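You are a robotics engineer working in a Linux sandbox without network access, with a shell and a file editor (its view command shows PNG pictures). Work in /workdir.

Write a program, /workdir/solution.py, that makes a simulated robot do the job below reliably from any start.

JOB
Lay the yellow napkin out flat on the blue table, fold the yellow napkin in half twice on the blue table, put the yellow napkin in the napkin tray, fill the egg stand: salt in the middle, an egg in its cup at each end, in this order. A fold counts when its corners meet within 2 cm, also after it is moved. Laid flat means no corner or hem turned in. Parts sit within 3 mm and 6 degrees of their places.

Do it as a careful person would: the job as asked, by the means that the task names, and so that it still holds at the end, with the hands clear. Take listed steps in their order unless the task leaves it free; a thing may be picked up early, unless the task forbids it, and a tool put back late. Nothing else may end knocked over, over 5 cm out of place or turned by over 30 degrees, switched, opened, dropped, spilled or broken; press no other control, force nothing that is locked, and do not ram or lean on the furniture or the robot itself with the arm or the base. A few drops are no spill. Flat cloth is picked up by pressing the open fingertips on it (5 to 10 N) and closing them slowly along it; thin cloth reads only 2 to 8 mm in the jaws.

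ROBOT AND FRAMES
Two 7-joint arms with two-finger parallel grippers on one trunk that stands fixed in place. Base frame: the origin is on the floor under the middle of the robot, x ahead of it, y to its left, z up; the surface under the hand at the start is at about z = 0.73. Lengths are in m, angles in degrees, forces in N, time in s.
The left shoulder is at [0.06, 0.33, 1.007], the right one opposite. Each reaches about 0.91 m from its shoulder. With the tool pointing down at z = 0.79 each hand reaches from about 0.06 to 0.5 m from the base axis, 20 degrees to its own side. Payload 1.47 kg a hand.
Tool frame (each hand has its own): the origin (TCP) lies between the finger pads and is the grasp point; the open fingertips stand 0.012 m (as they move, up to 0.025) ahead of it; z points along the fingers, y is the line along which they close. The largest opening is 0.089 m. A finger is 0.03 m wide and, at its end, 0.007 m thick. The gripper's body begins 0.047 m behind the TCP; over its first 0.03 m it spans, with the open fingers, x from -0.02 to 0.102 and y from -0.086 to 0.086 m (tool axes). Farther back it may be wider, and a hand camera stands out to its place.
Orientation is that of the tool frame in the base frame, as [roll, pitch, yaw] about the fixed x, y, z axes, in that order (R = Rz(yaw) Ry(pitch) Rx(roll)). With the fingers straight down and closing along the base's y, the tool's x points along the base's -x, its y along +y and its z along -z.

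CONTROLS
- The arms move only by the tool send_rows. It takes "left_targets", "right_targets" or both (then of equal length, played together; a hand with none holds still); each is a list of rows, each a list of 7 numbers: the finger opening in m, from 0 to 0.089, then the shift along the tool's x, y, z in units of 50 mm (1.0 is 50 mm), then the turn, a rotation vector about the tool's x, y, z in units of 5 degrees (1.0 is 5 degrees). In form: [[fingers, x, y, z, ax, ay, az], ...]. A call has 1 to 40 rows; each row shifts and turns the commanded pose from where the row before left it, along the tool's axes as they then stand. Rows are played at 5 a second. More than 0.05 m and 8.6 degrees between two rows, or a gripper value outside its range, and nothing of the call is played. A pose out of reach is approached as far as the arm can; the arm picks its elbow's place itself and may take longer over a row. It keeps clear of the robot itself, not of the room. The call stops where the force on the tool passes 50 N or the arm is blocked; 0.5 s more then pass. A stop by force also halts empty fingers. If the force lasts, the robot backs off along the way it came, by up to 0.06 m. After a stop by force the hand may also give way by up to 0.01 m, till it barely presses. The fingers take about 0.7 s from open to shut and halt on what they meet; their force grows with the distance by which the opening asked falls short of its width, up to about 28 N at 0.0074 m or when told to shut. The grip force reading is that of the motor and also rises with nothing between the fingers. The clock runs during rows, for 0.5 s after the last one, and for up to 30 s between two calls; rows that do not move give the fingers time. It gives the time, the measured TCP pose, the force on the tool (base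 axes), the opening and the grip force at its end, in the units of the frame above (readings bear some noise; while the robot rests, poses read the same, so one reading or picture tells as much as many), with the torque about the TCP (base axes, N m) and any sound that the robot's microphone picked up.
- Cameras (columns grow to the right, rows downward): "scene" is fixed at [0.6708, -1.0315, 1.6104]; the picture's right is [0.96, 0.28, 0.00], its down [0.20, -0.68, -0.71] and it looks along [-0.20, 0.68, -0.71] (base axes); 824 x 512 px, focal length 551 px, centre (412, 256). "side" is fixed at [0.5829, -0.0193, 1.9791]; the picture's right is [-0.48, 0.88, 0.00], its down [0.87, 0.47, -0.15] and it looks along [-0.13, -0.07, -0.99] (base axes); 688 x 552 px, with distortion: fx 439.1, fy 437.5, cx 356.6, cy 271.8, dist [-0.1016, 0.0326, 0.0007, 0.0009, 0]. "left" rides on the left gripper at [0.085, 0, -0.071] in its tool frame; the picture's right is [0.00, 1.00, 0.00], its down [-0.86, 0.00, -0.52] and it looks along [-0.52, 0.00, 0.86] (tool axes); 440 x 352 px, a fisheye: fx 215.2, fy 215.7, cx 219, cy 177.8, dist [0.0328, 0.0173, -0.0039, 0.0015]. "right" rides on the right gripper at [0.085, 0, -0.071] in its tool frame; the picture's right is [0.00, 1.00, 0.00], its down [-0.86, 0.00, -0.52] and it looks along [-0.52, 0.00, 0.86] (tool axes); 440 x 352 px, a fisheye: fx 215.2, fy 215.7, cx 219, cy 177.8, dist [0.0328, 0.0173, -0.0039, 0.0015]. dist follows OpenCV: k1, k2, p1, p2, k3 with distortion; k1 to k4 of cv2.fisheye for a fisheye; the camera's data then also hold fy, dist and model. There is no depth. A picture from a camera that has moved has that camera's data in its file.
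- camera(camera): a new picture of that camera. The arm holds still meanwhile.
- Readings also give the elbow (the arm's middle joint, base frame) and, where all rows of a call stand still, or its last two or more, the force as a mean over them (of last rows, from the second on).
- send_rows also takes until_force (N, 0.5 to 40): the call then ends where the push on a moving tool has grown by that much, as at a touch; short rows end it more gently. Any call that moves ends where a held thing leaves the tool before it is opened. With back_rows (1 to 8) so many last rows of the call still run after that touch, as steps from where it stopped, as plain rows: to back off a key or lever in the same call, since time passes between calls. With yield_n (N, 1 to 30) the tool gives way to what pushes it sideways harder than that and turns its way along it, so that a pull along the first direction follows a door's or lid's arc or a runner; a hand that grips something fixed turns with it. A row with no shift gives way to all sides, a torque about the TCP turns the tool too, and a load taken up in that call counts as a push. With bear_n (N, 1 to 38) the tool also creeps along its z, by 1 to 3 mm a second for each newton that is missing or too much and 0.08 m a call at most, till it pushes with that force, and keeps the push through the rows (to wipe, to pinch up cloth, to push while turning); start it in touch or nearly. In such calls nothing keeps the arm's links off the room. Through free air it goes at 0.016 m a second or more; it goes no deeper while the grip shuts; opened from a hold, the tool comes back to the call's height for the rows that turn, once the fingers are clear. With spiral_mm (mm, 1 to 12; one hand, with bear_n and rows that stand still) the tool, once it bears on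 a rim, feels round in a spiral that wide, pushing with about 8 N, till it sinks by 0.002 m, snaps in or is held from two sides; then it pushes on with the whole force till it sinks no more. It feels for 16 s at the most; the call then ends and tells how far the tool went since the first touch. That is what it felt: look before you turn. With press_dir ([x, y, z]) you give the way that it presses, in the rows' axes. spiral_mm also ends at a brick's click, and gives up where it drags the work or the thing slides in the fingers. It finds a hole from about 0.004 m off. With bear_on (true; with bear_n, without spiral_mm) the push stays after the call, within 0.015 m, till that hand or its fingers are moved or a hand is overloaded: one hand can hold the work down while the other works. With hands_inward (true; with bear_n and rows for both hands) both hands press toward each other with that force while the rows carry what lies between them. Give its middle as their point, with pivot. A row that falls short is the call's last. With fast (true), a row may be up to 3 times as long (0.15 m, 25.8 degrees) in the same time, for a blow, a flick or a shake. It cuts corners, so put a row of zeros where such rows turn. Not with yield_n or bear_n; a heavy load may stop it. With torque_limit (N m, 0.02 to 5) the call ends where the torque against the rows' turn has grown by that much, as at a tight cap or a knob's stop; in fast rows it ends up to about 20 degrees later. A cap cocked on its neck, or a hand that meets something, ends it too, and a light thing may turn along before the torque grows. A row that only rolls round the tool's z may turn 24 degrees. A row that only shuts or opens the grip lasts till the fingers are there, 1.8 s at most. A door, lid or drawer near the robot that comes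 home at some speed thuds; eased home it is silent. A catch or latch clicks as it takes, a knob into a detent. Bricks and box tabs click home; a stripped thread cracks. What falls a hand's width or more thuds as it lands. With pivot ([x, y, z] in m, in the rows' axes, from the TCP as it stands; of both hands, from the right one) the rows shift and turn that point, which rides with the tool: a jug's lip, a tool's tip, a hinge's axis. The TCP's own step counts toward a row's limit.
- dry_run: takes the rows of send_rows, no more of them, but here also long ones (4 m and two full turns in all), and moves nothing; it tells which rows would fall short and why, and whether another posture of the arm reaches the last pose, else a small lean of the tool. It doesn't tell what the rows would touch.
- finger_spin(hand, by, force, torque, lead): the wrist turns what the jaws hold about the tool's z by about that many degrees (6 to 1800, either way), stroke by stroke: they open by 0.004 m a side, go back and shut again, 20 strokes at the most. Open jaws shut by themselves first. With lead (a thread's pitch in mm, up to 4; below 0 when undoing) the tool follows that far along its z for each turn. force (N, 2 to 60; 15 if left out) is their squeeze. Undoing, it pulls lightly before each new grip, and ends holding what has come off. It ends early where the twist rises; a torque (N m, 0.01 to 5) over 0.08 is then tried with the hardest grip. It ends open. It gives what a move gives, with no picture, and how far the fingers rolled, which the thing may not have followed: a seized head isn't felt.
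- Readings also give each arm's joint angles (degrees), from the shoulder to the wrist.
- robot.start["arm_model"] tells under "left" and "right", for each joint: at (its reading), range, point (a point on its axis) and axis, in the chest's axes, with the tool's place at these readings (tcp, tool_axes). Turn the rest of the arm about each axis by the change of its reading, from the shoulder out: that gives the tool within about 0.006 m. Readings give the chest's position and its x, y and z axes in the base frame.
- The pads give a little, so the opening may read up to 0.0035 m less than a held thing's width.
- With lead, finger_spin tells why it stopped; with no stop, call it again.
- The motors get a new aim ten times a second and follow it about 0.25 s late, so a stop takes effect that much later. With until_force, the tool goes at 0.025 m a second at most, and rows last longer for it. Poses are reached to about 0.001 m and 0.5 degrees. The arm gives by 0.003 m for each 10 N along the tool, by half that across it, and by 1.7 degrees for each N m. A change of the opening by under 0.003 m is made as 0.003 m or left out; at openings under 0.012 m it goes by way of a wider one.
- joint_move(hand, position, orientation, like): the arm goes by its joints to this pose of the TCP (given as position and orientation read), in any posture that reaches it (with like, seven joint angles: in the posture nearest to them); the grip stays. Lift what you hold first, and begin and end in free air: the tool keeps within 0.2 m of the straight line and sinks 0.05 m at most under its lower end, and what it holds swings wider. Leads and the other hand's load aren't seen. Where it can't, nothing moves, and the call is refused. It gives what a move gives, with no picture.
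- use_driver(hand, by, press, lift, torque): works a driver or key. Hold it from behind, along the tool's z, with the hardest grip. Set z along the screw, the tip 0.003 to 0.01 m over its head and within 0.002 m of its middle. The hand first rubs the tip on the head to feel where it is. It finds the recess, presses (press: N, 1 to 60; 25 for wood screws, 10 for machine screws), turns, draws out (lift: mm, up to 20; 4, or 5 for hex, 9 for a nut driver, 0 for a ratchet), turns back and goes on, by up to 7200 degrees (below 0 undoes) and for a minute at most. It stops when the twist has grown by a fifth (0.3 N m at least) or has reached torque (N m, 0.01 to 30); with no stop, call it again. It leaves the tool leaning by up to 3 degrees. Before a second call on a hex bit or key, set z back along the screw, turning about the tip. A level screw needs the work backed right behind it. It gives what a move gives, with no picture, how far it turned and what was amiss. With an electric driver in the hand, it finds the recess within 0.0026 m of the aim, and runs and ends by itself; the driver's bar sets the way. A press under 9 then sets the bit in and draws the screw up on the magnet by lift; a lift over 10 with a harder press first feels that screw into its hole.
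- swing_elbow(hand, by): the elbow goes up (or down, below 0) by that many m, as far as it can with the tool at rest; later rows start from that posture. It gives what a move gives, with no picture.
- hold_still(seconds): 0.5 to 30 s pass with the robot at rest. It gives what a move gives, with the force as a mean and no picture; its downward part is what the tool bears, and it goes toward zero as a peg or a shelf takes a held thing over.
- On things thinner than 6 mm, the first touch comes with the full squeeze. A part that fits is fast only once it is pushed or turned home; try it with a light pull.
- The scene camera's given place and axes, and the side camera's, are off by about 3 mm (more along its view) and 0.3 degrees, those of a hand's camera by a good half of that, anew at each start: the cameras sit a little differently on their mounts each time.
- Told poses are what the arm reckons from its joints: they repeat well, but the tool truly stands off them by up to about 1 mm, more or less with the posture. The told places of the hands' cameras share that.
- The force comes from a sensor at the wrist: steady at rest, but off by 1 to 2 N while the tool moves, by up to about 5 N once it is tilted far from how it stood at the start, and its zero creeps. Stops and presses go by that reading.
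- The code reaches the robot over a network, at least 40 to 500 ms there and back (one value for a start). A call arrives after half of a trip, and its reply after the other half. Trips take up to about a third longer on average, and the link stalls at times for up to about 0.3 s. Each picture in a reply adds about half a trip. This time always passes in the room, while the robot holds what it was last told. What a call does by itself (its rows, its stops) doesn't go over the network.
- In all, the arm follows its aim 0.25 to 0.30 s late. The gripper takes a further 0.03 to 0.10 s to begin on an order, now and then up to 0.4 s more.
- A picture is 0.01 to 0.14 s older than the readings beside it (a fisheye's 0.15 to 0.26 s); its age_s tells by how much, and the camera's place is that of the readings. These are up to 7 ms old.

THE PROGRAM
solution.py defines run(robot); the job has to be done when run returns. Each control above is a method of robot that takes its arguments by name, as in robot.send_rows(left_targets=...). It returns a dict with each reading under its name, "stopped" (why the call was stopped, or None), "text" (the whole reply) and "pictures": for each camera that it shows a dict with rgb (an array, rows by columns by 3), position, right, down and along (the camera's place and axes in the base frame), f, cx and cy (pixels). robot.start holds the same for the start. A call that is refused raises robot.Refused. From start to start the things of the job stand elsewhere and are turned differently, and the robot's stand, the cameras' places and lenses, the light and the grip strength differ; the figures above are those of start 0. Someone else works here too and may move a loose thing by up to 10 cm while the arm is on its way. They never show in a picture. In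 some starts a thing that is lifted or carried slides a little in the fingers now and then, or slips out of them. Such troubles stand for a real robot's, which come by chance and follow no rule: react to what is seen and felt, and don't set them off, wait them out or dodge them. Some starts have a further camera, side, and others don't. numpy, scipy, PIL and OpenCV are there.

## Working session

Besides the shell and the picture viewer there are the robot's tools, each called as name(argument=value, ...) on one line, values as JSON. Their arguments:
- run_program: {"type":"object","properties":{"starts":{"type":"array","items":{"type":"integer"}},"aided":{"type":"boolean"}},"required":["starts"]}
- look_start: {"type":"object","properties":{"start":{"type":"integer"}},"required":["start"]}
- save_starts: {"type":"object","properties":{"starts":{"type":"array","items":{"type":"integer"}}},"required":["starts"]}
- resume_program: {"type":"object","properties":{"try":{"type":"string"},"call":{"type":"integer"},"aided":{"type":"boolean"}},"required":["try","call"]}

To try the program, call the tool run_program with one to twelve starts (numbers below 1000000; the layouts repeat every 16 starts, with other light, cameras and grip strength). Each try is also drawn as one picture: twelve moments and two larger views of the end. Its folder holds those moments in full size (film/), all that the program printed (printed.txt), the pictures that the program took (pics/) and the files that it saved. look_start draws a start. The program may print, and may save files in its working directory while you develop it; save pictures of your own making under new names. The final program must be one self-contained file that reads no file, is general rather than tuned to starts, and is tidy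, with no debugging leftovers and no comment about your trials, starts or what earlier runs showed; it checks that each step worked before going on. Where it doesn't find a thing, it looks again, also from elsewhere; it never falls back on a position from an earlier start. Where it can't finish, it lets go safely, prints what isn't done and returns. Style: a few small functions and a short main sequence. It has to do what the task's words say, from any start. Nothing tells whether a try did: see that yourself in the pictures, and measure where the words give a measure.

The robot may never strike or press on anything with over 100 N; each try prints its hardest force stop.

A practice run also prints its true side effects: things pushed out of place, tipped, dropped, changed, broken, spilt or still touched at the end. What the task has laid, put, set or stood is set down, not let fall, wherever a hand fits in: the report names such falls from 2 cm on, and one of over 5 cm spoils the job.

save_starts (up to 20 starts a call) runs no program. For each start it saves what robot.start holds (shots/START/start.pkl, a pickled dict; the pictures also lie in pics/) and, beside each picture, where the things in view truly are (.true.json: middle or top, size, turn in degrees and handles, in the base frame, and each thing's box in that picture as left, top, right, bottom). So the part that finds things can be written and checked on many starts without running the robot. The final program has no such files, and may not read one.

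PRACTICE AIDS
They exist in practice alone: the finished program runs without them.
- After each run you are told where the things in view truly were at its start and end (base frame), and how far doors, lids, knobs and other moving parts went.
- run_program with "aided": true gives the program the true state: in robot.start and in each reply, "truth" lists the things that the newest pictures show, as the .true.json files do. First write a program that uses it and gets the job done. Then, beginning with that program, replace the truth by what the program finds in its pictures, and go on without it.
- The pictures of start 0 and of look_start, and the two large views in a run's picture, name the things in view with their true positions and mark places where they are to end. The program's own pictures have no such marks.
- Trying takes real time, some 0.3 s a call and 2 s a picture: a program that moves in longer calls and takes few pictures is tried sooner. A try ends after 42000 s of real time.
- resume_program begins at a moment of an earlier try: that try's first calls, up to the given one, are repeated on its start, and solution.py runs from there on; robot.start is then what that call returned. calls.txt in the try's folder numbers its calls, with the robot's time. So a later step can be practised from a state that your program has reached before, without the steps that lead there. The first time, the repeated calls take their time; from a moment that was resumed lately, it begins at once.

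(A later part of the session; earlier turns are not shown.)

```bash
cd /workdir; sed -n 420,473p src/h_fold.py; cat src/z_main.py; cat src/y_debug.py
```

```text
        if all(map(bar.can_turn, yaws, path)) and bar.can(arms, table, legs[:-5:2] + legs[-5:]):
            mark(outline, bar)
            log('STOW', 'tray', tray.xy, tray.yaw, 'cost', cost, 'yaws', yaws[0], yaws[-1], 'final', wrapped(yaws[-1] - tray.yaw) % 90)
            if not (approach(arms, patch, bar) and is_unmoved(arms, 'right', outline, bar.middle)) or pinch(arms, bar):
                return yaw
            truth(arms, 'lifted')
            arms.move(*legs[:-6], step=0.025)
            lay(arms, legs[-6:])
            truth(arms, 'stowed')
            return yaws[-1]
    raise Failed('there is no room to tow the napkin into the tray')


def find_tray(arms, table, outline):
    """The tray: looked for anew while it is bare, and fitted by its rim in the napkin's view once the napkin covers it."""
    tray = table.one('tray')
    if tray.gap(outline.rim).min() > 0:
        table.survey(arms, {'right': ['tray']})
    else:
        vars(tray).update(vars(refine(outline.view, likeness(outline.view, 'tray') * table.on_top(outline.view.xy), tray)[1]))
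    return table.one('tray')


def square_up(arms, table, outline, yaw, over):
    """Slides the folded napkin's open corner into the tray's corner and so far beyond, where the rim evens its layers."""
    tray, middle = table.one('tray'), outline.corners.mean(0)
    spin = 45 - (yaw - tray.yaw) % 90
    sides = heading(yaw + np.array([-45, 45]))
    rim = (outline.rim - middle) @ sides
    reach = -rim[(rim < -0.045).all(1)].min(0)
    log('SQUARE', over, spin, reach, TRAY_FLOOR / 2 + (middle - tray.xy) @ heading(yaw + spin + np.array([-45, 45])) - reach)
    return nudge(arms, table, outline, yaw, tray.xy - heading(yaw + spin + np.array([-45, 45])) @ (TRAY_FLOOR / 2 + over - reach), spin, 0.006)


def stow(arms, table, patch, outline):
    """Puts the folded napkin in the tray and sees that it lies within the rim."""
    yaw, lined_up = -45, False
    for attempt in range(7):
        tray, yaw = find_tray(arms, table, outline), closed_corner(outline, yaw)[1]
        out = tray.gap(outline.rim).max()
        log('IN TRAY', out, 'yaw', yaw, (yaw - tray.yaw) % 90, outline.middle - tray.xy)
        if out < (-0.009 if attempt < 4 else 0):
            in_tray(arms, yaw)
            square_up(arms, table, outline, yaw, 0.008)
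            in_tray(arms, yaw)
            return
        if out < 0.05:
            nudge(arms, table, outline, yaw, tray.xy, 45 - (yaw - tray.yaw) % 90, 0.006)
        elif lined_up or tray.gap(outline.rim).min() < 0:
            yaw = tow(arms, table, patch, outline, yaw)
        else:
            yaw, lined_up = line_up(arms, table, outline, yaw), True
        outline = view_napkin(arms, table, arms.position('right')[:2], TABLE + 0.01)
    raise Failed('the napkin is not in the tray')


# ---------------------------------------------------------------- the job

def do_napkin(arms, table):
    patch = choose_patch(table)
    log('PATCH', patch.centre, patch.yaw, 'front', table.front, 'tray', table.one('tray').xy, table.one('tray').yaw)
    clear_patch(arms, table, patch)
    calibrate_right(arms, view_napkin(arms, table, patch.centre).middle)
    table.survey(arms, {'right': ['tray']})
    stow(arms, table, patch, fold_napkin(arms, table, patch))


def run(robot):
    arms = Arms(robot)
    ARMS.append(arms)  # debug
    try:
        table = Table(arms)
        calibrate(arms, table)
    except (Failed, robot.Refused) as error:
        print(f'Nothing is done: {error}')
        return
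    for name, step in (('napkin', do_napkin), ('egg stand', fill_stand)):
        try:
            step(arms, table)
        except (Failed, robot.Refused) as error:
            print(f'The {name} is not done: {error}')
        except Exception:  # debug
            import traceback  # debug
            log(*traceback.format_exc().split('\n')[-6:])
        truth(arms, 'end')
        withdraw(arms, table)

# ---- debugging
ARMS = []
NOTES = [0]
RNG = []
LAST = []
LAST_TEXT = []


def log(*items):
    def short(v):
        if isinstance(v, (float, np.floating)):
            return f'{v:.3f}'
        if isinstance(v, np.ndarray):
            return str(np.round(v, 4).tolist())
        if isinstance(v, dict) and 'own_corners' in v:
            return f"own={v['own_corners']} top={v['top_z']} open={v['lies_open']}"
        return v.split('; the commanded')[0][:200] if isinstance(v, str) else str(v)
    with open('log.txt', 'a') as f:
        f.write(f"{ARMS[0].state['time']:6.1f} " + ' '.join(short(v) for v in items) + '\n')


def napkin(arms, fresh=False):
    if fresh:
        arms.state.update(arms.robot.camera(camera='scene'))
    t = arms.state.get('truth') or []
    found = [o for o in (t['things'] if isinstance(t, dict) else t) if o['name'] == 'yellow napkin']
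    return found[0] if found else None


SCENES = [(.67, -1.03), (.76, -1.04), (.48, .76), (.62, .54), (.76, .59), (.15, -.87), (.75, -.92), (.71, .47), (.5, 1.14), (.01, .42), (.7, .74), (.63, 1.24), (.72, -.97), (.72, -.93), (.61, .96), (.76, .96)]


def layout():
    return int(np.linalg.norm(np.array(SCENES) - ARMS[0].robot.start['pictures']['scene']['position'][:2], axis=1).argmin())


def note_close(arms, view, edges):
    NOTES[0] += 1
    im = np.ascontiguousarray(cv2.remap(view.pic['rgb'], view.uv, None, cv2.INTER_CUBIC)[..., ::-1])
    marked = im.copy()
    marked[edges] = (255, 0, 0)
    c = truth(arms, 'close')
    for q in [] if c is None else c:
        q = (view.lens + (q - view.lens) * (view.z - view.lens[2]) / (q[2] - view.lens[2]))[:2]
        cv2.circle(marked, tuple(int(round(x)) for x in (q - view.origin)[::-1] / view.cell), 2, (0, 255, 0), -1)
    im = cv2.resize(np.hstack([im[::-1, ::-1], marked[::-1, ::-1]]), None, fx=1.5, fy=1.5, interpolation=cv2.INTER_CUBIC)
    cv2.putText(im, '' if c is None else str(round(1000 * spatial.distance.pdist(c).max())), (5, 320), 0, 1, (0, 0, 0), 2)
    cv2.imwrite(f'close_{NOTES[0]:02d}.png', im)


def posture(arms, tag):
    log('POSTURE', tag, *(np.round(arms.state[h + '_joint angles']).astype(int) for h in HANDS), *(np.round(arms.state[h + '_elbow'], 2) for h in HANDS))


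def truth(arms, tag):
    n = napkin(arms, True)
    if n:
        c = np.array(n['own_corners'])
        log('TRUTH', tag, 'apart', round(1000 * spatial.distance.pdist(c).max()), n)
        return c


def in_tray(arms, yaw, seen=None):
    n = napkin(arms, True)
    t = arms.state.get('truth') or []
    t = [o for o in (t['things'] if isinstance(t, dict) else t) if o['name'] in ('tray', 'napkin tray')]
    if n and t:
        c, xy, a = np.array(n['own_corners']), np.array(t[0].get('centre', t[0].get('top')))[:2], t[0].get('turn', t[0].get('yaw', 0))
        d = yaw + 45 - (yaw - a) % 90
        q = np.c_[(c[:, :2] - xy) @ heading(d + np.array([-45, 45])) + 0.1165, c[:, 2] - 0.736]
        log('WALLS', round(1000 * spatial.distance.pdist(c).max()), np.round(q * 1000).astype(int).tolist(), 'top', n['top_z'], 'tray', xy, a, None if seen is None else (seen.xy - xy) * 1000)


def shot(arms, hand, tag):
    NOTES[0] += 1
    im = cv2.resize(arms.picture(hand)['rgb'][20:290, 70:370, ::-1], None, fx=2, fy=2, interpolation=cv2.INTER_CUBIC)
    cv2.imwrite(f'shot_{NOTES[0]:02d}_{tag}.png', im)


def mark(o, bar):
    name, im, px = LAST
    for g in bar.grips:
        cv2.arrowedLine(im, px(g.start - g.site.inward * g.opening / 2), px(g.start + g.site.inward * g.opening / 2), (0, 0, 255) if g.hand == 'right' else (255, 0, 0), 3, tipLength=.3)
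    cv2.imwrite(name, im)


def peek(arms, hands, tag):
    NOTES[0] += 1
    crops = [arms.picture(h)['rgb'][140:290, 145:295, ::-1] for h in hands]
    im = cv2.resize(np.hstack(crops + [np.zeros_like(crops[0])] * (2 - len(crops))), None, fx=2, fy=2, interpolation=cv2.INTER_CUBIC)
    cv2.putText(im, f"{arms.state['time']:.0f} {tag} {[round(arms.width(h) * 1000, 1) for h in hands]}", (5, 290), 0, .8, (0, 255, 0), 2)
    cv2.imwrite(f'peek_{NOTES[0]:02d}_{tag}.png', im)


def note(arms, o):
    pic = o.view.pic
    view = Overhead(pic, o.view.xy.mean((0, 1)), 0.26)
    im = np.ascontiguousarray(cv2.remap(pic['rgb'], view.uv, None, cv2.INTER_CUBIC)[::-1, ::-1, ::-1])
    px = lambda p: tuple(int(round(x)) for x in (np.array(im.shape[1::-1]) - 1 - (np.asarray(p[:2]) - view.origin)[::-1] / view.cell))
    for i in o.tips:
        if o.corner(i) > 0:
            cv2.putText(im, f'{o.corner(i):.1f}', px(o.rim[i]), 0, .7, (255, 255, 255), 2)
    n = napkin(arms, True)
    for p in n['own_corners'] if n else []:
        cv2.drawMarker(im, px(p), (0, 255, 0), 0, 12, 2)
    cv2.putText(im, f"t={arms.state['time']:.0f} a={o.spread:.2f}", (5, 510), 0, 1, (0, 0, 0), 2)
    NOTES[0] += 1
    cv2.imwrite(f'nap_{NOTES[0]:02d}.png', im)
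    LAST[:] = f'nap_{NOTES[0]:02d}.png', im, px
    log('view', NOTES[0], o.spread, np.round(o.sides, 3), np.round(o.blunt * 1000), n)
    log('quad', o.corners)
    log('joints', *(np.round(arms.state[h + '_joint angles']).astype(int) for h in HANDS))


def note_things(arms, view, found, merit):
    pic = [p for p in arms.state['pictures'].values()][-1]
    im = np.ascontiguousarray(cv2.remap(pic['rgb'], view.uv, None, cv2.INTER_CUBIC)[..., ::-1])
    names = {'cup': 'egg cup', 'egg': 'boiled egg', 'salt': 'salt shaker', 'holder': 'pulp egg holder', 'stand': 'egg stand', 'tray': 'tray'}
    NOTES[0] += 1
    for t in found:
        cv2.polylines(im, [np.round((view.silhouette(t.body()) - view.origin) / view.cell * 8).astype(np.int32)[:, ::-1]], True, (0, 0, 255), 1, cv2.LINE_AA, 3)
        T = arms.state.get('truth') or []
        T = [o.get('centre', o.get('top')) for o in (T['things'] if isinstance(T, dict) else T) if o['name'] == names[t.kind]]
        error = min((t.xy - c[:2] for c in T), key=np.linalg.norm) * 1000 if T else None
        log('seen', NOTES[0], t.kind, t.xy, t.foot, 'lying' if t.lying else '', round(t.yaw), merit, 'err', None if error is None else np.round(error, 1))
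    cv2.imwrite(f'thing_{NOTES[0]:02d}.png', im[::-1, ::-1])


def seated(arms):
    T = arms.state.get('truth') or []
    T = T['things'] if isinstance(T, dict) else T
    stand = [o['centre'] for o in T if o['name'] == 'egg stand']
    if not stand:
        return 'no stand in truth'
    rel = lambda o: np.round((np.array(o['centre']) - stand[0]) * 1000).astype(int).tolist()[:2]
    return ' '.join(f"{o['name'].split()[-1]}{rel(o)}z{o['foot_top_z'][0]}t{o['tilt']}".replace(' ', '') for o in T
                    if o['name'] in ('egg cup', 'boiled egg', 'salt shaker') and abs(rel(o)[0]) < 40)
```

```bash
cd /workdir; cat src/g_cloth.py
```

```text
# ---------------------------------------------------------------- handling cloth

HELD = 0.0011           # the jaws read more than this with cloth between them
MARGIN = 0.008          # from the cloth's edge to the finger that starts outside it
HEM_BITE = 0.026
# Ways to let go: the opening, then the hand's distances from the end and its heights as it leaves.
STROKE = 0.03, (-0.013, 0.003), (-0.05, 0.003), (-0.05, 0.04), (-0.05, 0.11)
LOOSEN = 0.045, (-0.019, 0.004), (-0.019, 0.012), (-0.019, 0.04), (-0.019, 0.11)
LEANS = Rotation.from_euler('YX', sorted(itertools.product(range(-25, 46, 5), (0, -4, 4, -8, 8)),
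                                         key=lambda lean: abs(lean[0]) + 4 * abs(lean[1])), degrees=True).as_matrix()


def tips_at(xy, height, axes, opening):
    """The pose that puts the fingertips over this place, with the hand's lowest point so high above the table."""
    p = at(xy, 0) - TIPS * axes[:, 2]
    return p + UP * (TABLE + height - hand_points(p, axes, opening)[:, 2].min()), axes, opening


class Grip:
    """A pinch across the cloth's edge: one finger starts just outside it, the other stands a bite inside."""

    def __init__(self, hand, site, yaw, bite):
        self.hand, self.site, self.yaw, self.bite = hand, site, yaw, bite
        self.opening, self.start, self.xy = bite + MARGIN, site.xy + site.inward * (bite - MARGIN) / 2, site.xy + site.inward * bite
        self.beyond, choices = self.xy + 0.3 * self.opening * site.inward, down(yaw) @ LEANS
        reached = np.all([in_reach(hand, at(xy, TABLE) - TIPS * choices[..., 2], choices) for xy in (self.start, self.beyond)], 0)
        self.axes, self.reached = choices[reached.argmax()], reached.any()

    def pose(self, xy, height, opening):
        """The hand over this place; of leaning fingers, the low corners count."""
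        return tips_at(xy - self.axes[:2, 0] * np.clip(-0.03 * self.axes[2, 0], -0.01, 0.01), height, self.axes, opening)

    def open(self, height):
        return self.pose(self.start, height, self.opening)

    def shut(self, height):
        return self.pose(self.xy, height, 0.0)

    def lifted(self):
        return self.pose(self.beyond, 0.025, 0.0)

    def cost(self, table):
        room, outer = table.leeway(hand_points(*self.open(0))), self.site.xy - MARGIN * self.site.inward
        if not self.reached or room < 0.002 or outer[0] < table.front + 0.006:
            return np.inf
        return 4 * abs(self.axes[2, 1]) + 0.6 * abs(self.axes[2, 0]) + 60 * max(0, 0.009 - room)


def grips_at(table, hand, site, bite):
    """The ways in which this hand can pinch at a site, each with its cost."""
    yaws = SIDE[hand] * ((SIDE[hand] * (bearing(site.inward) + 90) + 5) % 180 - 5 + np.array([0, 180]))
    grips = [Grip(hand, site, yaw, bite) for yaw in yaws if abs(yaw) < 335 and wrist_allows(hand, site.xy, yaw)]
    return [(cost, grip) for cost, grip in ((grip.cost(table), grip) for grip in grips) if cost < np.inf]


class Bar:
    """One or two grips that move as a whole; facing along its yaw, the left hand is on the left."""

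    def __init__(self, grips, yaw=None):
        self.grips, self.hands = grips, [g.hand for g in grips]
        self.middle, self.span = np.mean([g.xy for g in grips], 0), np.linalg.norm(grips[0].xy - grips[-1].xy)
        self.yaw = (bearing(grips[0].xy - grips[1].xy) + 90) % 360 - 180 if yaw is None else yaw

    def each(self, pose):
        return {g.hand: pose(g) for g in self.grips}

    def pose(self, middle, height, yaw, opening=0.0):
        """The hands with the bar's middle over this place."""
        def pose(g):
            xy = middle + turn(UP, yaw - self.yaw)[:2, :2] @ unit(g.xy - self.middle) * self.span / 2
            return tips_at(xy, height, reaching(g.hand, at(xy, TABLE + TIPS + height), g.yaw + yaw - self.yaw), opening)
        return self.each(pose)

    def is_roomy(self):
        """Whether the two hands and the cameras that lie between them keep apart."""
        cameras = sum(max(0, SIDE[g.hand] * heading(g.yaw - self.yaw)[1]) for g in self.grips)
        return abs(self.yaw) < 115 and self.span > 0.12 + max(0.05 * cameras, 0.03 * cameras + 0.085 * ramp(abs(self.yaw), 40, 80))

    def can_turn(self, yaw, xy):
        return all(-8 < SIDE[g.hand] * (g.yaw + yaw - self.yaw) < 335 and wrist_allows(g.hand, xy, g.yaw + yaw - self.yaw) for g in self.grips)

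    def laying(self, end, yaw, way, path, release, floor=0.0):
        """Poses that lead along this way to the end and let go there."""
        opening, *leaving = release
        return [self.pose(end - back * way, floor + height, yaw, width)
                for steps, width in (((*path, (0, 0.005)), 0.0), (leaving, opening)) for back, height in steps]

    def can(self, arms, table, legs):
        """Whether the hands reach the cloth and then these poses, clear of each other and of the things."""
        above, on = (self.each(lambda g: g.open(height)) for height in (0.12, 0))
        return all(is_clear(table, leg) for leg in (on, *legs)) and arms.can(above, on, self.each(Grip.lifted), *legs[:-3])


def is_clear(table, poses):
    """Whether hands in these poses are clear of the things and of each other."""
    bodies = [hand_points(*pose) for pose in poses.values()]
    return table.leeway(np.concatenate(bodies)) > 0.002 and (len(bodies) == 1 or spatial.distance.cdist(*bodies).min() > 0.012)


def holding(arms, hands):
    return [h for h in hands if arms.width(h) > HELD]


def let_go(arms, hands):
    arms.move({'rows': 2, **{h: (None, None, 0.035) for h in hands}}, {'step': 0.02, **{h: (arms.position(h) + UP * 0.04,) for h in hands}},
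              {h: (at(arms.position(h), max(CLEAR, arms.position(h)[2] + 0.04)),) for h in hands})


def withdraw(arms, table):
    """Sets down on the table whatever the hands still hold, and raises them."""
    held = [h for h in HANDS if arms.width(h) - arms.grip[h] > HELD]
    if held:
        inward = max(0, *(table.front + 0.2 - arms.position(h)[0] for h in held)) * (arms.width(held[0]) < 0.02)
        arms.move({h: (arms.position(h) + (inward, 0, 0.02),) for h in held}, step=0.02)
        arms.move({h: (at(arms.position(h), TABLE + TIPS + 0.01),) for h in held}, step=0.005, until_force=3)
        arms.move({'rows': 4, **{h: (None, None, arms.width(h) + 0.015) for h in held}})
    arms.move({h: (at(arms.position(h), max(arms.position(h)[2], 0.95)),) for h in HANDS}, step=0.02)


def approach(arms, patch, bar):
    """Brings the bar's hands over their sites, and the other hand out of the way. Gives whether they got there."""
    make_room(arms, patch, bar)
    return not arms.travel(bar.each(lambda g: g.open(0.12)))


def make_room(arms, patch, bar):
    for hand in set(HANDS) - set(bar.hands):
        arms.travel({hand: (at(arms.position(hand), max(arms.position(hand)[2] + 0.03, CLEAR)), None, OPEN)}, {hand: aside(hand, patch.centre)})


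def bear_down(arms, poses, force):
    """Lowers the hands to poses on the table and presses; False, with the hands raised, if they meet something on the way."""
    def lifted(height):
        return {h: (p + UP * height, *rest) for h, (p, *rest) in poses.items()}
    if not arms.move(lifted(0.03)):
        arms.move(lifted(0.004), step=0.005, until_force=8)
    if max(np.linalg.norm(arms.position(h) - pose[0]) for h, pose in poses.items()) > 0.013:
        log('BLOCKED', [arms.position(h) - pose[0] for h, pose in poses.items()])
        arms.move(lifted(0.12))
        return False
    arms.move({'rows': 5, **{h: () for h in poses}}, bear_n=force)
    return True


def pinch(arms, bar, force=10):
    """Presses on the cloth, gathers it between the fingers and lifts it a little. Gives the grips that failed, and then lets go."""
    if not bear_down(arms, bar.each(lambda g: g.open(0)), force):
        return bar.grips
    closing = bar.each(lambda g: (arms.position(g.hand) + at(g.xy - g.start, 0), None, 0.0))
    arms.move({'rows': round(bar.grips[0].opening / 0.005), **closing}, bear_n=force)
    widths = np.array([arms.width(h) for h in bar.hands])
    arms.move(bar.each(lambda g: g.lifted()[:1]), step=0.012)
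    log('pinch', [(g.hand[0], np.round(g.xy, 3).tolist(), round(g.yaw), np.round(g.axes[2, :2], 2).tolist()) for g in bar.grips], widths, np.array([arms.width(h) for h in bar.hands]))
    failed = [g for g in bar.grips if not HELD < arms.width(g.hand) < 0.02]
    if failed:
        arms.move(bar.each(lambda g: g.shut(0.012)[:2]), step=0.015)
        arms.move({**bar.each(lambda g: g.open(0.012)), 'rows': 4}, {**bar.each(lambda g: g.open(0.04)), 'step': 0.02}, bar.each(lambda g: g.open(0.12)))
    return failed


def lifting(bar, over, goal, yaw, hang):
    """Poses that raise the napkin over this place and take it, turning, to the goal."""
    stages = (0.7 * bar.middle + 0.3 * over, 0.4, 0), (0.3 * bar.middle + 0.4 * over + 0.3 * goal, 0.8, 0.25), ((over + goal) / 2, 1, 0.6), (goal, 1, 1)
    return [bar.pose(xy, share * (hang + 0.01), bar.yaw + part * (yaw - bar.yaw)) for xy, share, part in stages]


def stretch(arms, bar, middle, height, yaw, span):
    """Draws the hands apart to this span, or till the cloth between them is taut."""
    if span > bar.span + 0.006:
        bar.span = span
        arms.move(bar.pose(middle, height, yaw), step=0.005, until_force=2)
        tips = [arms.position(h) + TIPS * arms.axes(h)[:, 2] for h in HANDS]
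        bar.span = min(span, np.linalg.norm(tips[0] - tips[1]) - 0.005 * bool(arms.state['stopped']))
    log('stretched', bar.span, [arms.width(h) for h in HANDS])


def is_down(arms, poses):
    return all(arms.position(h)[2] < p[2] + 0.03 and np.linalg.norm(arms.position(h) - p) < 0.08 for h, (p, _, _) in poses.items())


def lay(arms, legs):
    """Follows these poses down to the table, lets go there and leaves."""
    *path, end, opened, stroked, raised, clear = legs
    arms.move(*path, {**end, 'step': 0.015}, {'rows': 1}, step=0.035)
    if not is_down(arms, end):
        for hand in end:
            arms.swing_elbow(hand, 0.3)
        arms.move(end, {'rows': 1}, step=0.02)
    if not is_down(arms, end):
        raise Failed('the arms cannot lay the napkin down')
    log('tips', np.array([arms.position(h) + TIPS * arms.axes(h)[:, 2] for h in end]), [arms.width(h) for h in end])
    log('forces', *(arms.state[h + '_force'] for h in end), *(arms.state[h + '_torque'] for h in end), *(arms.position(h) - end[h][0] for h in end))
    arms.move({**opened, 'rows': 2}, {'rows': 1})
    log('opened', *(arms.position(h) - opened[h][0] for h in end), *(arms.state[h + '_force'] for h in end))
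    arms.move({**stroked, 'step': 0.01}, {**raised, 'step': 0.02}, clear)


# ---------------------------------------------------------------- laying the napkin out

def farthest(patch, bar):
    """How far beyond the patch's centre the bar's hands reach the table with some bend left in the arms."""
    aside_by = max(0.33 - SIDE[h] * patch.centre[1] - bar.span / 2 for h in bar.hands)
    return min(0.76, 0.06 + np.sqrt(0.78 ** 2 - aside_by ** 2)) - patch.centre[0]


def spreading(table, patch, bar, whole, toward):
    """How far the napkin hangs from this bar, where the bar starts to lay it in the patch, and its poses from there.

    It is laid toward the robot, or else away from it, so that its free end is drawn over the table's front edge.
    """
    hang = np.hypot(CLOTH, 0 if whole else CLOTH - 2 * INSET - bar.span) - bar.grips[0].bite
    side = sum(SIDE[g.hand] * g.site.corner for g in bar.grips) * max(0, 0.12 - bar.span / 2) * (bar.span > 0)
    if toward:
        way, end = -patch.away, patch.point(0.025 - CLOTH / 2, 0)
        path = (hang + 0.04, hang + 0.01), (hang - 0.04, hang - 0.04), (0.04, 0.03)
    else:
        way, end = patch.away, patch.point(min(hang + 0.01 - CLOTH / 2, farthest(patch, bar)), side)
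        back = min(hang + 0.08, end[0] - table.front + 0.04)
        path = (back, hang + 0.01), (back - 0.02, hang - 0.08), (0.04, 0.03)
    trails_inward = cloth_ahead(bar) * (way @ patch.away) < 0
    return hang, end - path[0][0] * way, bar.laying(end, patch.yaw, way, path, LOOSEN if trails_inward else STROKE)


def cloth_ahead(bar):
    """1 if the cloth lies ahead of the bar's grips, -1 if it lies behind them."""
    return np.mean([g.site.inward for g in bar.grips], 0) @ heading(bar.yaw)


def bars(table, patch, outline, avoid, chance):
    """Ways to take hold of the napkin: (how much it promises to open it, the bar, whether that holds a whole hem)."""
    sites, bite = outline.sites(), 0.04 if outline.spread < 0.35 else 0.032 if outline.spread < 0.75 else HEM_BITE
    luck = [chance() - 1.5 * sum(np.linalg.norm(s.xy - xy) < 0.02 for xy in avoid)
            - 0.4 * ramp((s.xy - patch.centre) @ patch.away, 0.06, 0.14) * (1 - s.corner) for s in sites]
    options = {h: [grips_at(table, h, site, bite) for site in sites] for h in HANDS}
    for i, j in itertools.combinations(range(len(sites)), 2):
        if 0.12 < np.linalg.norm(sites[i].xy - sites[j].xy) < 0.35:
            worth, whole = outline.worth(sites[i], sites[j])
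            for left, right in ((i, j), (j, i)):
                for (cost, a), (more, b) in itertools.product(options['left'][left], options['right'][right]):
                    bar = Bar([a, b])
                    if bar.is_roomy() and bar.can_turn(patch.yaw, patch.centre):
                        yield worth + luck[i] + luck[j] - cost - more - abs(bar.yaw) / 200 - 0.2 * whole * cloth_ahead(bar), bar, whole
    for hand, (i, site) in itertools.product(HANDS, enumerate(sites)):
        for cost, grip in options[hand][i]:
            yield 0.8 * site.corner + 0.3 * site.tip + luck[i] - cost - 0.5, Bar([grip], patch.yaw), False


def choose_bar(arms, table, patch, outline, choices, may_come_back):
    """The best of these bars that the arms can work, whether it holds a whole hem, and whether to lay toward the robot."""
    budget = {1: 8, 2: 24}
    for merit, bar, whole in sorted(choices, key=lambda choice: -choice[0] - 4 * farthest(patch, choice[1])):
        toward = may_come_back and whole and cloth_ahead(bar) > 0.5
        if budget[len(bar.grips)] and is_clear(table, bar.each(lambda g: g.open(0))):
            budget[len(bar.grips)] -= 1
            hang, start, legs = spreading(table, patch, bar, whole, toward)
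            if bar.can(arms, table, lifting(bar, outline.middle, start, patch.yaw, hang) + legs):
                log('BAR', merit, 'whole' if whole else '', 'toward' if toward else '', round(bar.yaw), bar.span, [round(float(g.site.corner), 2) for g in bar.grips], 'facing', cloth_ahead(bar), budget)
                mark(outline, bar)
                return bar, whole, toward
    raise Failed('there is no room to take hold of the napkin')


def spread(arms, table, patch, outline, bar, whole=False, toward=False, force=10):
    """Lifts the napkin, draws it taut and lays it down. Gives the grips that failed to take hold."""
    failed = pinch(arms, bar, force) if approach(arms, patch, bar) else bar.grips
    if failed:
        return failed
    hang, start, _ = spreading(table, patch, bar, whole, toward)
    arms.move(*lifting(bar, outline.middle, start, patch.yaw, hang), step=0.04)
    if len(holding(arms, bar.hands)) == 2:
        stretch(arms, bar, start, hang + 0.01, patch.yaw, CLOTH - 2 * INSET if whole else min(bar.span + 0.2, CLOTH - 0.012))
    lay_down(arms, table, patch, bar, whole, toward)
    return []


def lay_down(arms, table, patch, bar, whole, toward):
    """Lays the napkin in the patch with those of the bar's hands that still hold it."""
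    held = [g for g in bar.grips if g.hand in holding(arms, bar.hands)]
    if not held:
        return let_go(arms, bar.hands)
    if len(held) < len(bar.grips):
        log('LOST ONE')
        bar, whole, toward = Bar(held, bar.yaw), False, False
        make_room(arms, patch, bar)
    lay(arms, spreading(table, patch, bar, whole, toward)[2])


def smooth(arms, table, patch, outline, corner):
    """Strokes a turned-in corner outward with one finger while the other holds the cloth."""
    site = Site(0, corner, unit(outline.middle - corner), 1.0, 1.0)
    for cost, grip in sorted((pair for h in HANDS for pair in grips_at(table, h, site, 0.06)), key=lambda pair: pair[0]):
        shut, opened, above = ({grip.hand: pose} for pose in (grip.shut(0), grip.open(0), grip.shut(0.12)))
        make_room(arms, patch, Bar([grip], patch.yaw))
        if is_clear(table, shut) and arms.can(above, shut, opened):
            truth(arms, 'rough')
            if not arms.travel(above) and bear_down(arms, shut, 4):
                arms.move({grip.hand: (arms.position(grip.hand) + at(grip.start - grip.xy, 0), None, grip.opening), 'rows': 9}, bear_n=4)
                arms.move({grip.hand: grip.open(0.03), 'step': 0.015}, {grip.hand: grip.open(0.12)})
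            truth(arms, 'smooth')
            return


def lay_flat(arms, table, patch, outline):
    """Spreads the napkin again and again till it lies flat; gives its outline."""
    avoid, toward, rng = [], False, np.random.default_rng(0)
    for attempt in range(10):
        for index in range(4):
            corner = outline.facing(-patch.away)[index]
            if outline.is_flat(0.02) and outline.spread > 0.96 and np.linalg.norm(outline.nearest(corner) - corner) > 0.007:
                log('SMOOTH', index, outline.corners, outline.blunt)
                smooth(arms, table, patch, outline, corner)
                outline = view_napkin(arms, table, patch.centre)
        if outline.is_flat(0.002 * max(1, attempt - 2)):
            return outline
        choices = bars(table, patch, outline, avoid, lambda: rng.uniform(0, 0.2))
        bar, whole, toward = choose_bar(arms, table, patch, outline, choices, not toward)
        failed = spread(arms, table, patch, outline, bar, whole, toward)
        avoid, toward = (avoid + [g.site.xy for g in failed], False) if failed else ([], toward)
        outline = view_napkin(arms, table, patch.centre)
    raise Failed('the napkin does not lie flat')
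```

```bash
cd /workdir; cat src/f_napkin.py src/c_vision.py
```

```text
# ---------------------------------------------------------------- reading the napkin

STRIPE = 0.025
STRIPE_MARGINS = (0.017, 0.042)         # between the outer stripes and their hems
INSET = 0.015                           # from a corner to the middle of the fingers
TIP_DEPTH = 0.0043                      # how much of a corner's tip is averaged to place it

# A place to pinch: its index on the rim, how surely it is a corner of the cloth, and how far it stands out.
Site = collections.namedtuple('Site', 'index xy inward corner tip')


def normal(v):
    return np.array([-v[1], v[0]])


def meeting(p, u, q, v):
    """Where the line through p along u meets the line through q along v."""
    return p + u * cross(q - p, v) / cross(u, v)


def quadrangle(rim):
    """The corners of the four lines that fit a rim best, counterclockwise."""
    rough = cv2.boxPoints(cv2.minAreaRect(rim.astype(np.float32))).astype(float)
    rough = rough[::1 if cross(rough[1] - rough[0], rough[2] - rough[1]) > 0 else -1]
    lines = []
    for a, b in zip(rough, np.roll(rough, -1, 0)):
        along, inward = unit(b - a), normal(unit(b - a))
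        s, d = ((rim - (a + b) / 2) @ np.c_[along, inward]).T
        side = (np.abs(s) < 0.36 * np.linalg.norm(b - a)) & (d < d.mean())
        slope, depth = stats.siegelslopes(d[side][::3], s[side][::3]) if side.sum() > 9 else (0, 0)
        lines.append(((a + b) / 2 + depth * inward, along + np.clip(slope, -0.8, 0.8) * inward))
    return np.array([meeting(*last, *line) for last, line in zip(lines[-1:] + lines, lines)])


class Outline:
    """The napkin as seen from above: its rim and the quadrangle that fits it, counterclockwise, and its white stripes."""

    def __init__(self, view, mask):
        self.view, self.rim = view, trace(view, mask)
        self.middle, self.corners = view.xy[mask].mean(0), quadrangle(self.rim)
        self.sides = np.linalg.norm(np.roll(self.corners, -1, 0) - self.corners, axis=1)
        self.blunt = spatial.distance.cdist(self.corners, self.rim).min(1)
        self.spread = cv2.contourArea(self.rim.astype(np.float32)) / CLOTH ** 2
        self.white = (view.yellow < 0.66 * np.percentile(view.yellow[mask], 70)).astype(np.float32)
        back, ahead = self.rim - np.roll(self.rim, 14, 0), np.roll(self.rim, -14, 0) - self.rim
        self.bend = np.degrees(np.arctan2(cross(back, ahead), (back * ahead).sum(1)))
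        self.tips = np.flatnonzero((self.bend == ndimage.maximum_filter1d(self.bend, 25, mode='wrap')) & (self.bend > 33))

    def nearest(self, xy):
        return self.rim[np.linalg.norm(self.rim - xy, axis=1).argmin()]

    def walk(self, i, way):
        return self.rim[(i + way * np.arange(400)) % len(self.rim)]

    def stripe_beside(self, points, inward):
        """How well a stripe runs along these points at one of the margins that it keeps from a hem."""
        near = np.linspace(0.002, 0.006, 3)
        margins = np.add.outer(STRIPE_MARGINS, (-0.002, 0, 0.002)).reshape(-1, 1, 1, 1)
        inner, outer = (self.view.sample(self.white, points + (margins + offsets[:, None, None]) * inward).mean((1, 2))
                        for offsets in (np.r_[near, STRIPE - near], np.r_[-near, STRIPE + near]))
        return (inner - outer).max()

    def corner(self, i):
        """How surely a tip is a corner of the cloth: square, with a stripe along one of its hems."""
        ahead, back = self.walk(i, 1), self.walk(i, -1)
        flanks = unit(ahead[40] - ahead[8]), unit(back[40] - back[8])
        if abs(flanks[0] @ flanks[1]) > 0.32:
            return 0.0
        apex = meeting(ahead[8], flanks[0], back[8], flanks[1])
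        match = max(self.stripe_beside(apex + np.outer(np.arange(0.008, 0.06, 0.003), a), b) for a, b in (flanks, flanks[::-1]))
        return ramp(match, 0.45, 0.7) * ramp(np.linalg.norm(apex - self.rim[i]), 0.016, 0.007)

    def hem(self, i, j):
        """How surely the rim from i to j is one hem: straight, with the stripes beside it or square to it."""
        count, chord = (j - i) % len(self.rim), self.rim[j] - self.rim[i]
        straight = ramp(np.linalg.norm(chord) * 1000 / max(count, 1), 0.88, 0.96)
        if not straight or not 80 < count < 370:
            return 0.0
        points, inward = self.walk(i, 1)[6:count - 6:4], normal(unit(chord))
        band = self.view.sample(self.white, points + np.arange(0.005, 0.05, 0.004)[:, None, None] * inward)
        square = band.mean(0).var() / (band.var() + 0.02)
        return straight * max(0.15, ramp(self.stripe_beside(points, inward), 0.25, 0.6), 0.8 * ramp(square, 0.4, 0.7))

    def sites(self):
        sites, step = [], round(INSET * 1000)
        for i in self.tips:
            ahead, back, corner, tip = self.walk(i, 1), self.walk(i, -1), self.corner(i), ramp(self.bend[i], 30, 100)
            sites += [Site(i, flank[step], way * normal(unit(flank[42] - flank[6])), corner, 0.6 * tip) for way, flank in ((1, ahead), (-1, back))]
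            if self.bend[i] > 55:
                sites.append(Site(i, ahead[0], unit(ahead[25] + back[25] - 2 * ahead[0]), corner, tip))
        for i in range(0, len(self.rim), 18):
            if np.abs(np.roll(self.bend, 16 - i)[:33]).max() < 33:
                sites.append(Site(i, self.rim[i], normal(unit(self.walk(i, 1)[14] - self.walk(i, -1)[14])), 0.0, 0.0))
        return sites

    def worth(self, a, b):
        """How much holding these two sites promises to open the napkin, and whether they end one whole hem."""
        a, b = (a, b) if (b.index - a.index) % len(self.rim) < len(self.rim) / 2 else (b, a)
        chord, hem = self.rim[b.index] - self.rim[a.index], self.hem(a.index, b.index)
        length, across = np.linalg.norm(chord), ramp(min(s.inward @ normal(unit(chord)) for s in (a, b)), 0.5, 0.9)
        whole = hem * across * ramp(length, CLOTH - 0.03, CLOTH - 0.012) * (length < CLOTH + 0.015) * ramp(min(a.tip, b.tip), 0.2, 0.4)
        doubled = hem * min(a.corner, b.corner) * (length < CLOTH - 0.03)
        ends = sum(0.8 * s.corner + 0.3 * s.tip for s in (a, b)) * (1 - 0.7 * doubled)
        return ends + min(length, 0.33) / 0.3 + (1.5 * hem + 2 * whole) * (0.7 + 0.3 * across), whole > 0.3

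    def facing(self, way):
        """The corners, counterclockwise, beginning with the side that faces this way."""
        return np.roll(self.corners, -np.argmax(cross(way, np.roll(self.corners, -1, 0) - self.corners) / self.sides), 0)

    def is_flat(self, slack=0.0):
        return self.spread > 0.95 - 3 * slack and self.sides.min() > CLOTH - 0.016 - slack and self.blunt.max() < 0.009 + slack

    def misfit(self, folds):
        """How far the rim is from the rectangle that so many true folds leave."""
        excess = np.sort(self.sides) - CLOTH / np.repeat([1 + (folds > 0), 1 + (folds > 1)], 2) - 0.003
        return max(excess.max(), -0.6 * excess.min(), self.blunt.max(), 0.1 * (0.97 - self.spread * 2 ** folds))


def aside(hand, xy):
    return at((0.38, xy[1] + SIDE[hand] * 0.3), 1.06), down(270 * SIDE[hand]), OPEN


def view_napkin(arms, table, xy, z=TABLE):
    """Looks from above, and again from elsewhere while the napkin is not wholly in view."""
    others = [table.spot(0.2, 0.5), table.spot(0.2, 0.25), table.spot(0.2, 0.75)]
    for attempt in range(5):
        xy = np.clip(xy, table.spot(0.1, 0.8), table.spot(0.26, 0.25))
        arms.settle({'right': eye(xy, 0.42, -270), 'left': aside('left', (0, min(xy[1], table.left - 0.4)))})
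        view = Overhead(arms.picture('right'), xy, 0.32, z)
        mask = napkin_mask(view, table.things) & (view.xy[..., 0] > table.front - 0.03)
        if mask.sum() < 3000:
            xy = others[attempt % 3]
            continue
        outline = Outline(view, mask)
        note(arms, outline)
        if np.abs(outline.rim[:, 1] - xy[1]).max() < 0.22 or np.abs(outline.middle[1] - xy[1]) < 0.03:
            return outline
        xy = outline.middle
    raise Failed('the napkin is not in view')


def calibrate_right(arms, xy):
    """Finds how the right camera sits on its mount: its error turns with the hand, the napkin does not."""
    views = []
    for yaw, half in ((-90, 0.1), (-270, 0.085)):
        p = at(np.clip(xy, (0.4, -0.4), (0.52, -0.1)) + 0.085 * heading(yaw), 1.06)
        arms.travel({'right': (p, down(yaw), OPEN)})
        views.append(Overhead(arms.picture('right'), xy, half).yellow)
    match = ndimage.zoom(cv2.matchTemplate(*views, cv2.TM_CCOEFF_NORMED), 121 / 31, order=3)
    shift = (np.array(np.unravel_index(match.argmax(), match.shape)) - 60) / 4000
    if match.max() > 0.8:
        arms.lens_offset['right'] += down(-270).T @ at(shift, 0) / 2
    log('lens right', arms.lens_offset['right'] * 1000, match.max())


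def near_corner(arms, table, hand, expected, way):
    """The napkin's corner beside this hand, at the end from which this way leads; None if it is not near the place."""
    view = Overhead(arms.picture(hand), expected, 0.11)
    inward, steps = -SIDE[hand] * normal(way), np.arange(-0.05, 0.08, 0.001)
    cloth = view.sample(napkin_mask(view, table.things).astype(np.float32), expected + steps[:, None, None] * way + steps[:, None] * inward) > 0.5
    if cloth.any():
        weights = cloth * np.exp(-np.add.outer(steps, steps) / TIP_DEPTH)
        tip = np.array([weights.sum(1), weights.sum(0)]) @ steps / weights.sum() - TIP_DEPTH
        return expected + tip[0] * way + tip[1] * inward if np.abs(tip).max() < 0.04 else None


def is_unmoved(arms, hand, outline, xy):
    """Whether this hand's camera shows the napkin's rim near this place where the outline has it."""
    view = Overhead(arms.picture(hand), xy, 0.09)
    drawn, near = view.covered(outline.rim), np.linalg.norm(view.xy - xy, axis=-1) < 0.045
    seen = napkin_mask(view) & near
    overlap = (drawn & seen).sum() / (drawn & near | seen).sum()
    log('unmoved', overlap)
    return overlap > 0.6

# ---------------------------------------------------------------- pictures

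def project(pic, points):
    """Pixel (column, row) of base-frame points in a hand camera's fisheye picture."""
    v = np.asarray(points, float) - pic['position']
    x, y, z = v @ pic['right'], v @ pic['down'], v @ pic['along']
    r = np.maximum(np.hypot(x, y), 1e-9)
    angle = np.arctan2(r, z)
    scale = angle * np.polyval([*pic['dist'][::-1], 1], angle ** 2) / r
    return np.stack([pic['cx'] + pic['f'] * scale * x, pic['cy'] + pic['fy'] * scale * y], -1) - 0.5


def log_colours(pic):
    r, g, b = np.log(cv2.GaussianBlur(pic['rgb'].astype(np.float32), (0, 0), 0.6) + 4).transpose(2, 0, 1)
    return np.dstack([r - g, g - b, g])


def table_hue(pic):
    """Redness and yellowness of the table, the bluest wide surface in a picture from well above it."""
    upper = log_colours(pic)[:210, 60:380].reshape(-1, 3)
    upper = upper[upper[:, 2] > np.log(55), :2]
    return np.median(upper[upper.sum(1) < np.percentile(upper.sum(1), 10) + 0.15], 0)


def tints(pic):
    """Per pixel, against the table's blue: redness, yellowness and brightness (log ratios)."""
    colours = log_colours(pic)
    upper = colours[:210, 60:380].reshape(-1, 3)
    off = np.abs(upper[:, :2] - pic['hue']).sum(1) + (upper[:, 2] < np.log(55))
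    return colours - np.r_[pic['hue'], np.median(upper[off <= max(0.08, np.percentile(off, 3)), 2])].astype(np.float32)


class Overhead:
    """A picture laid onto a level plane: rows run along x, columns along y."""

    def __init__(self, pic, centre, half, z=TABLE, cell=0.001):
        self.cell, self.origin, self.z, self.lens = cell, np.asarray(centre[:2]) - half, z, pic['position']
        self.pic = pic  # debug
        count = np.round(2 * np.broadcast_to(half, 2) / cell).astype(int)
        self.xy = self.origin + cell * np.moveaxis(np.indices(count), 0, -1)
        self.uv = project(pic, np.dstack([self.xy, np.full(count, z)])).astype(np.float32)
        self.red, self.yellow, self.light = cv2.remap(tints(pic), self.uv, None, cv2.INTER_LINEAR,
                                                      borderValue=(0, 0, -9)).transpose(2, 0, 1)

    def sample(self, image, xy):
        return ndimage.map_coordinates(image, np.moveaxis((xy - self.origin) / self.cell, -1, 0), order=1)

    def silhouette(self, points):
        """The polygon, counterclockwise, that a convex body covers in this view."""
        rays = points - self.lens
        flat = (self.lens + rays * (self.z - self.lens[2]) / rays[:, 2:])[:, :2]
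        return flat[cv2.convexHull(flat.astype(np.float32), returnPoints=False)[:, 0]]

    def covered(self, polygon, margin=0.0):
        mask = np.zeros(self.red.shape, np.uint8)
        cv2.fillPoly(mask, [np.round((polygon - self.origin) / self.cell).astype(np.int32)[:, ::-1]], 1)
        return morph(mask, cv2.MORPH_DILATE, round(margin / self.cell))


def disc(radius):
    return cv2.getStructuringElement(cv2.MORPH_ELLIPSE, (2 * radius + 1,) * 2)


def morph(mask, operation, radius):
    return cv2.morphologyEx(mask.astype(np.uint8), operation, disc(radius)) > 0


def napkin_mask(view, things=()):
    """The yellow cloth with its white stripes, which these things beside it must not be taken for."""
    yellow = morph((view.yellow > 0.42) & (view.yellow > 1.6 * view.red) & (view.light > -1.2), cv2.MORPH_OPEN, 2)
    wood = morph((view.red > 0.33) & (view.yellow < 1.35 * view.red), cv2.MORPH_OPEN, 4)
    pale = (view.red + view.yellow > 0.25) & (view.light > -0.7) & ~morph(wood, cv2.MORPH_DILATE, 3)
    for thing in things:
        pale &= ~view.covered(view.silhouette(thing.body()), 0.005) | (thing.kind == 'tray')
    rim = view.red + view.yellow > 0.45 * cv2.dilate(view.red + view.yellow, disc(3))
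    mask = morph(yellow | (pale & rim & morph(yellow, cv2.MORPH_DILATE, 16)), cv2.MORPH_CLOSE, 2)
    labels, count = ndimage.label(morph(mask, cv2.MORPH_OPEN, 1))
    if count == 0:
        return mask
    return ndimage.binary_fill_holes(labels == 1 + np.argmax(ndimage.sum(yellow, labels, range(1, count + 1))))


def trace(view, mask):
    """The mask's outline in the base frame, counterclockwise, a point every millimetre."""
    ring = max(cv2.findContours(mask.astype(np.uint8), cv2.RETR_EXTERNAL, cv2.CHAIN_APPROX_NONE)[0], key=len)
    ring = ndimage.gaussian_filter1d(view.origin + view.cell * ring[:, 0, ::-1], 1.2, axis=0, mode='wrap')
    ring = ring if cv2.contourArea(ring.astype(np.float32), True) > 0 else ring[::-1]
    return resample(ring)


def resample(polygon, count=None):
    """Evenly spaced points round a polygon: so many, or one every millimetre."""
    closed = np.r_[polygon, polygon[:1]]
    way = np.r_[0, np.cumsum(np.linalg.norm(np.diff(closed, axis=0), axis=1))]
    stops = np.linspace(0, way[-1], count or max(3, round(way[-1] / 0.001)), endpoint=False)
    return np.stack([np.interp(stops, way, closed[:, k]) for k in (0, 1)], 1)


def cross(a, b):
    return a[..., 0] * b[..., 1] - a[..., 1] * b[..., 0]
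```

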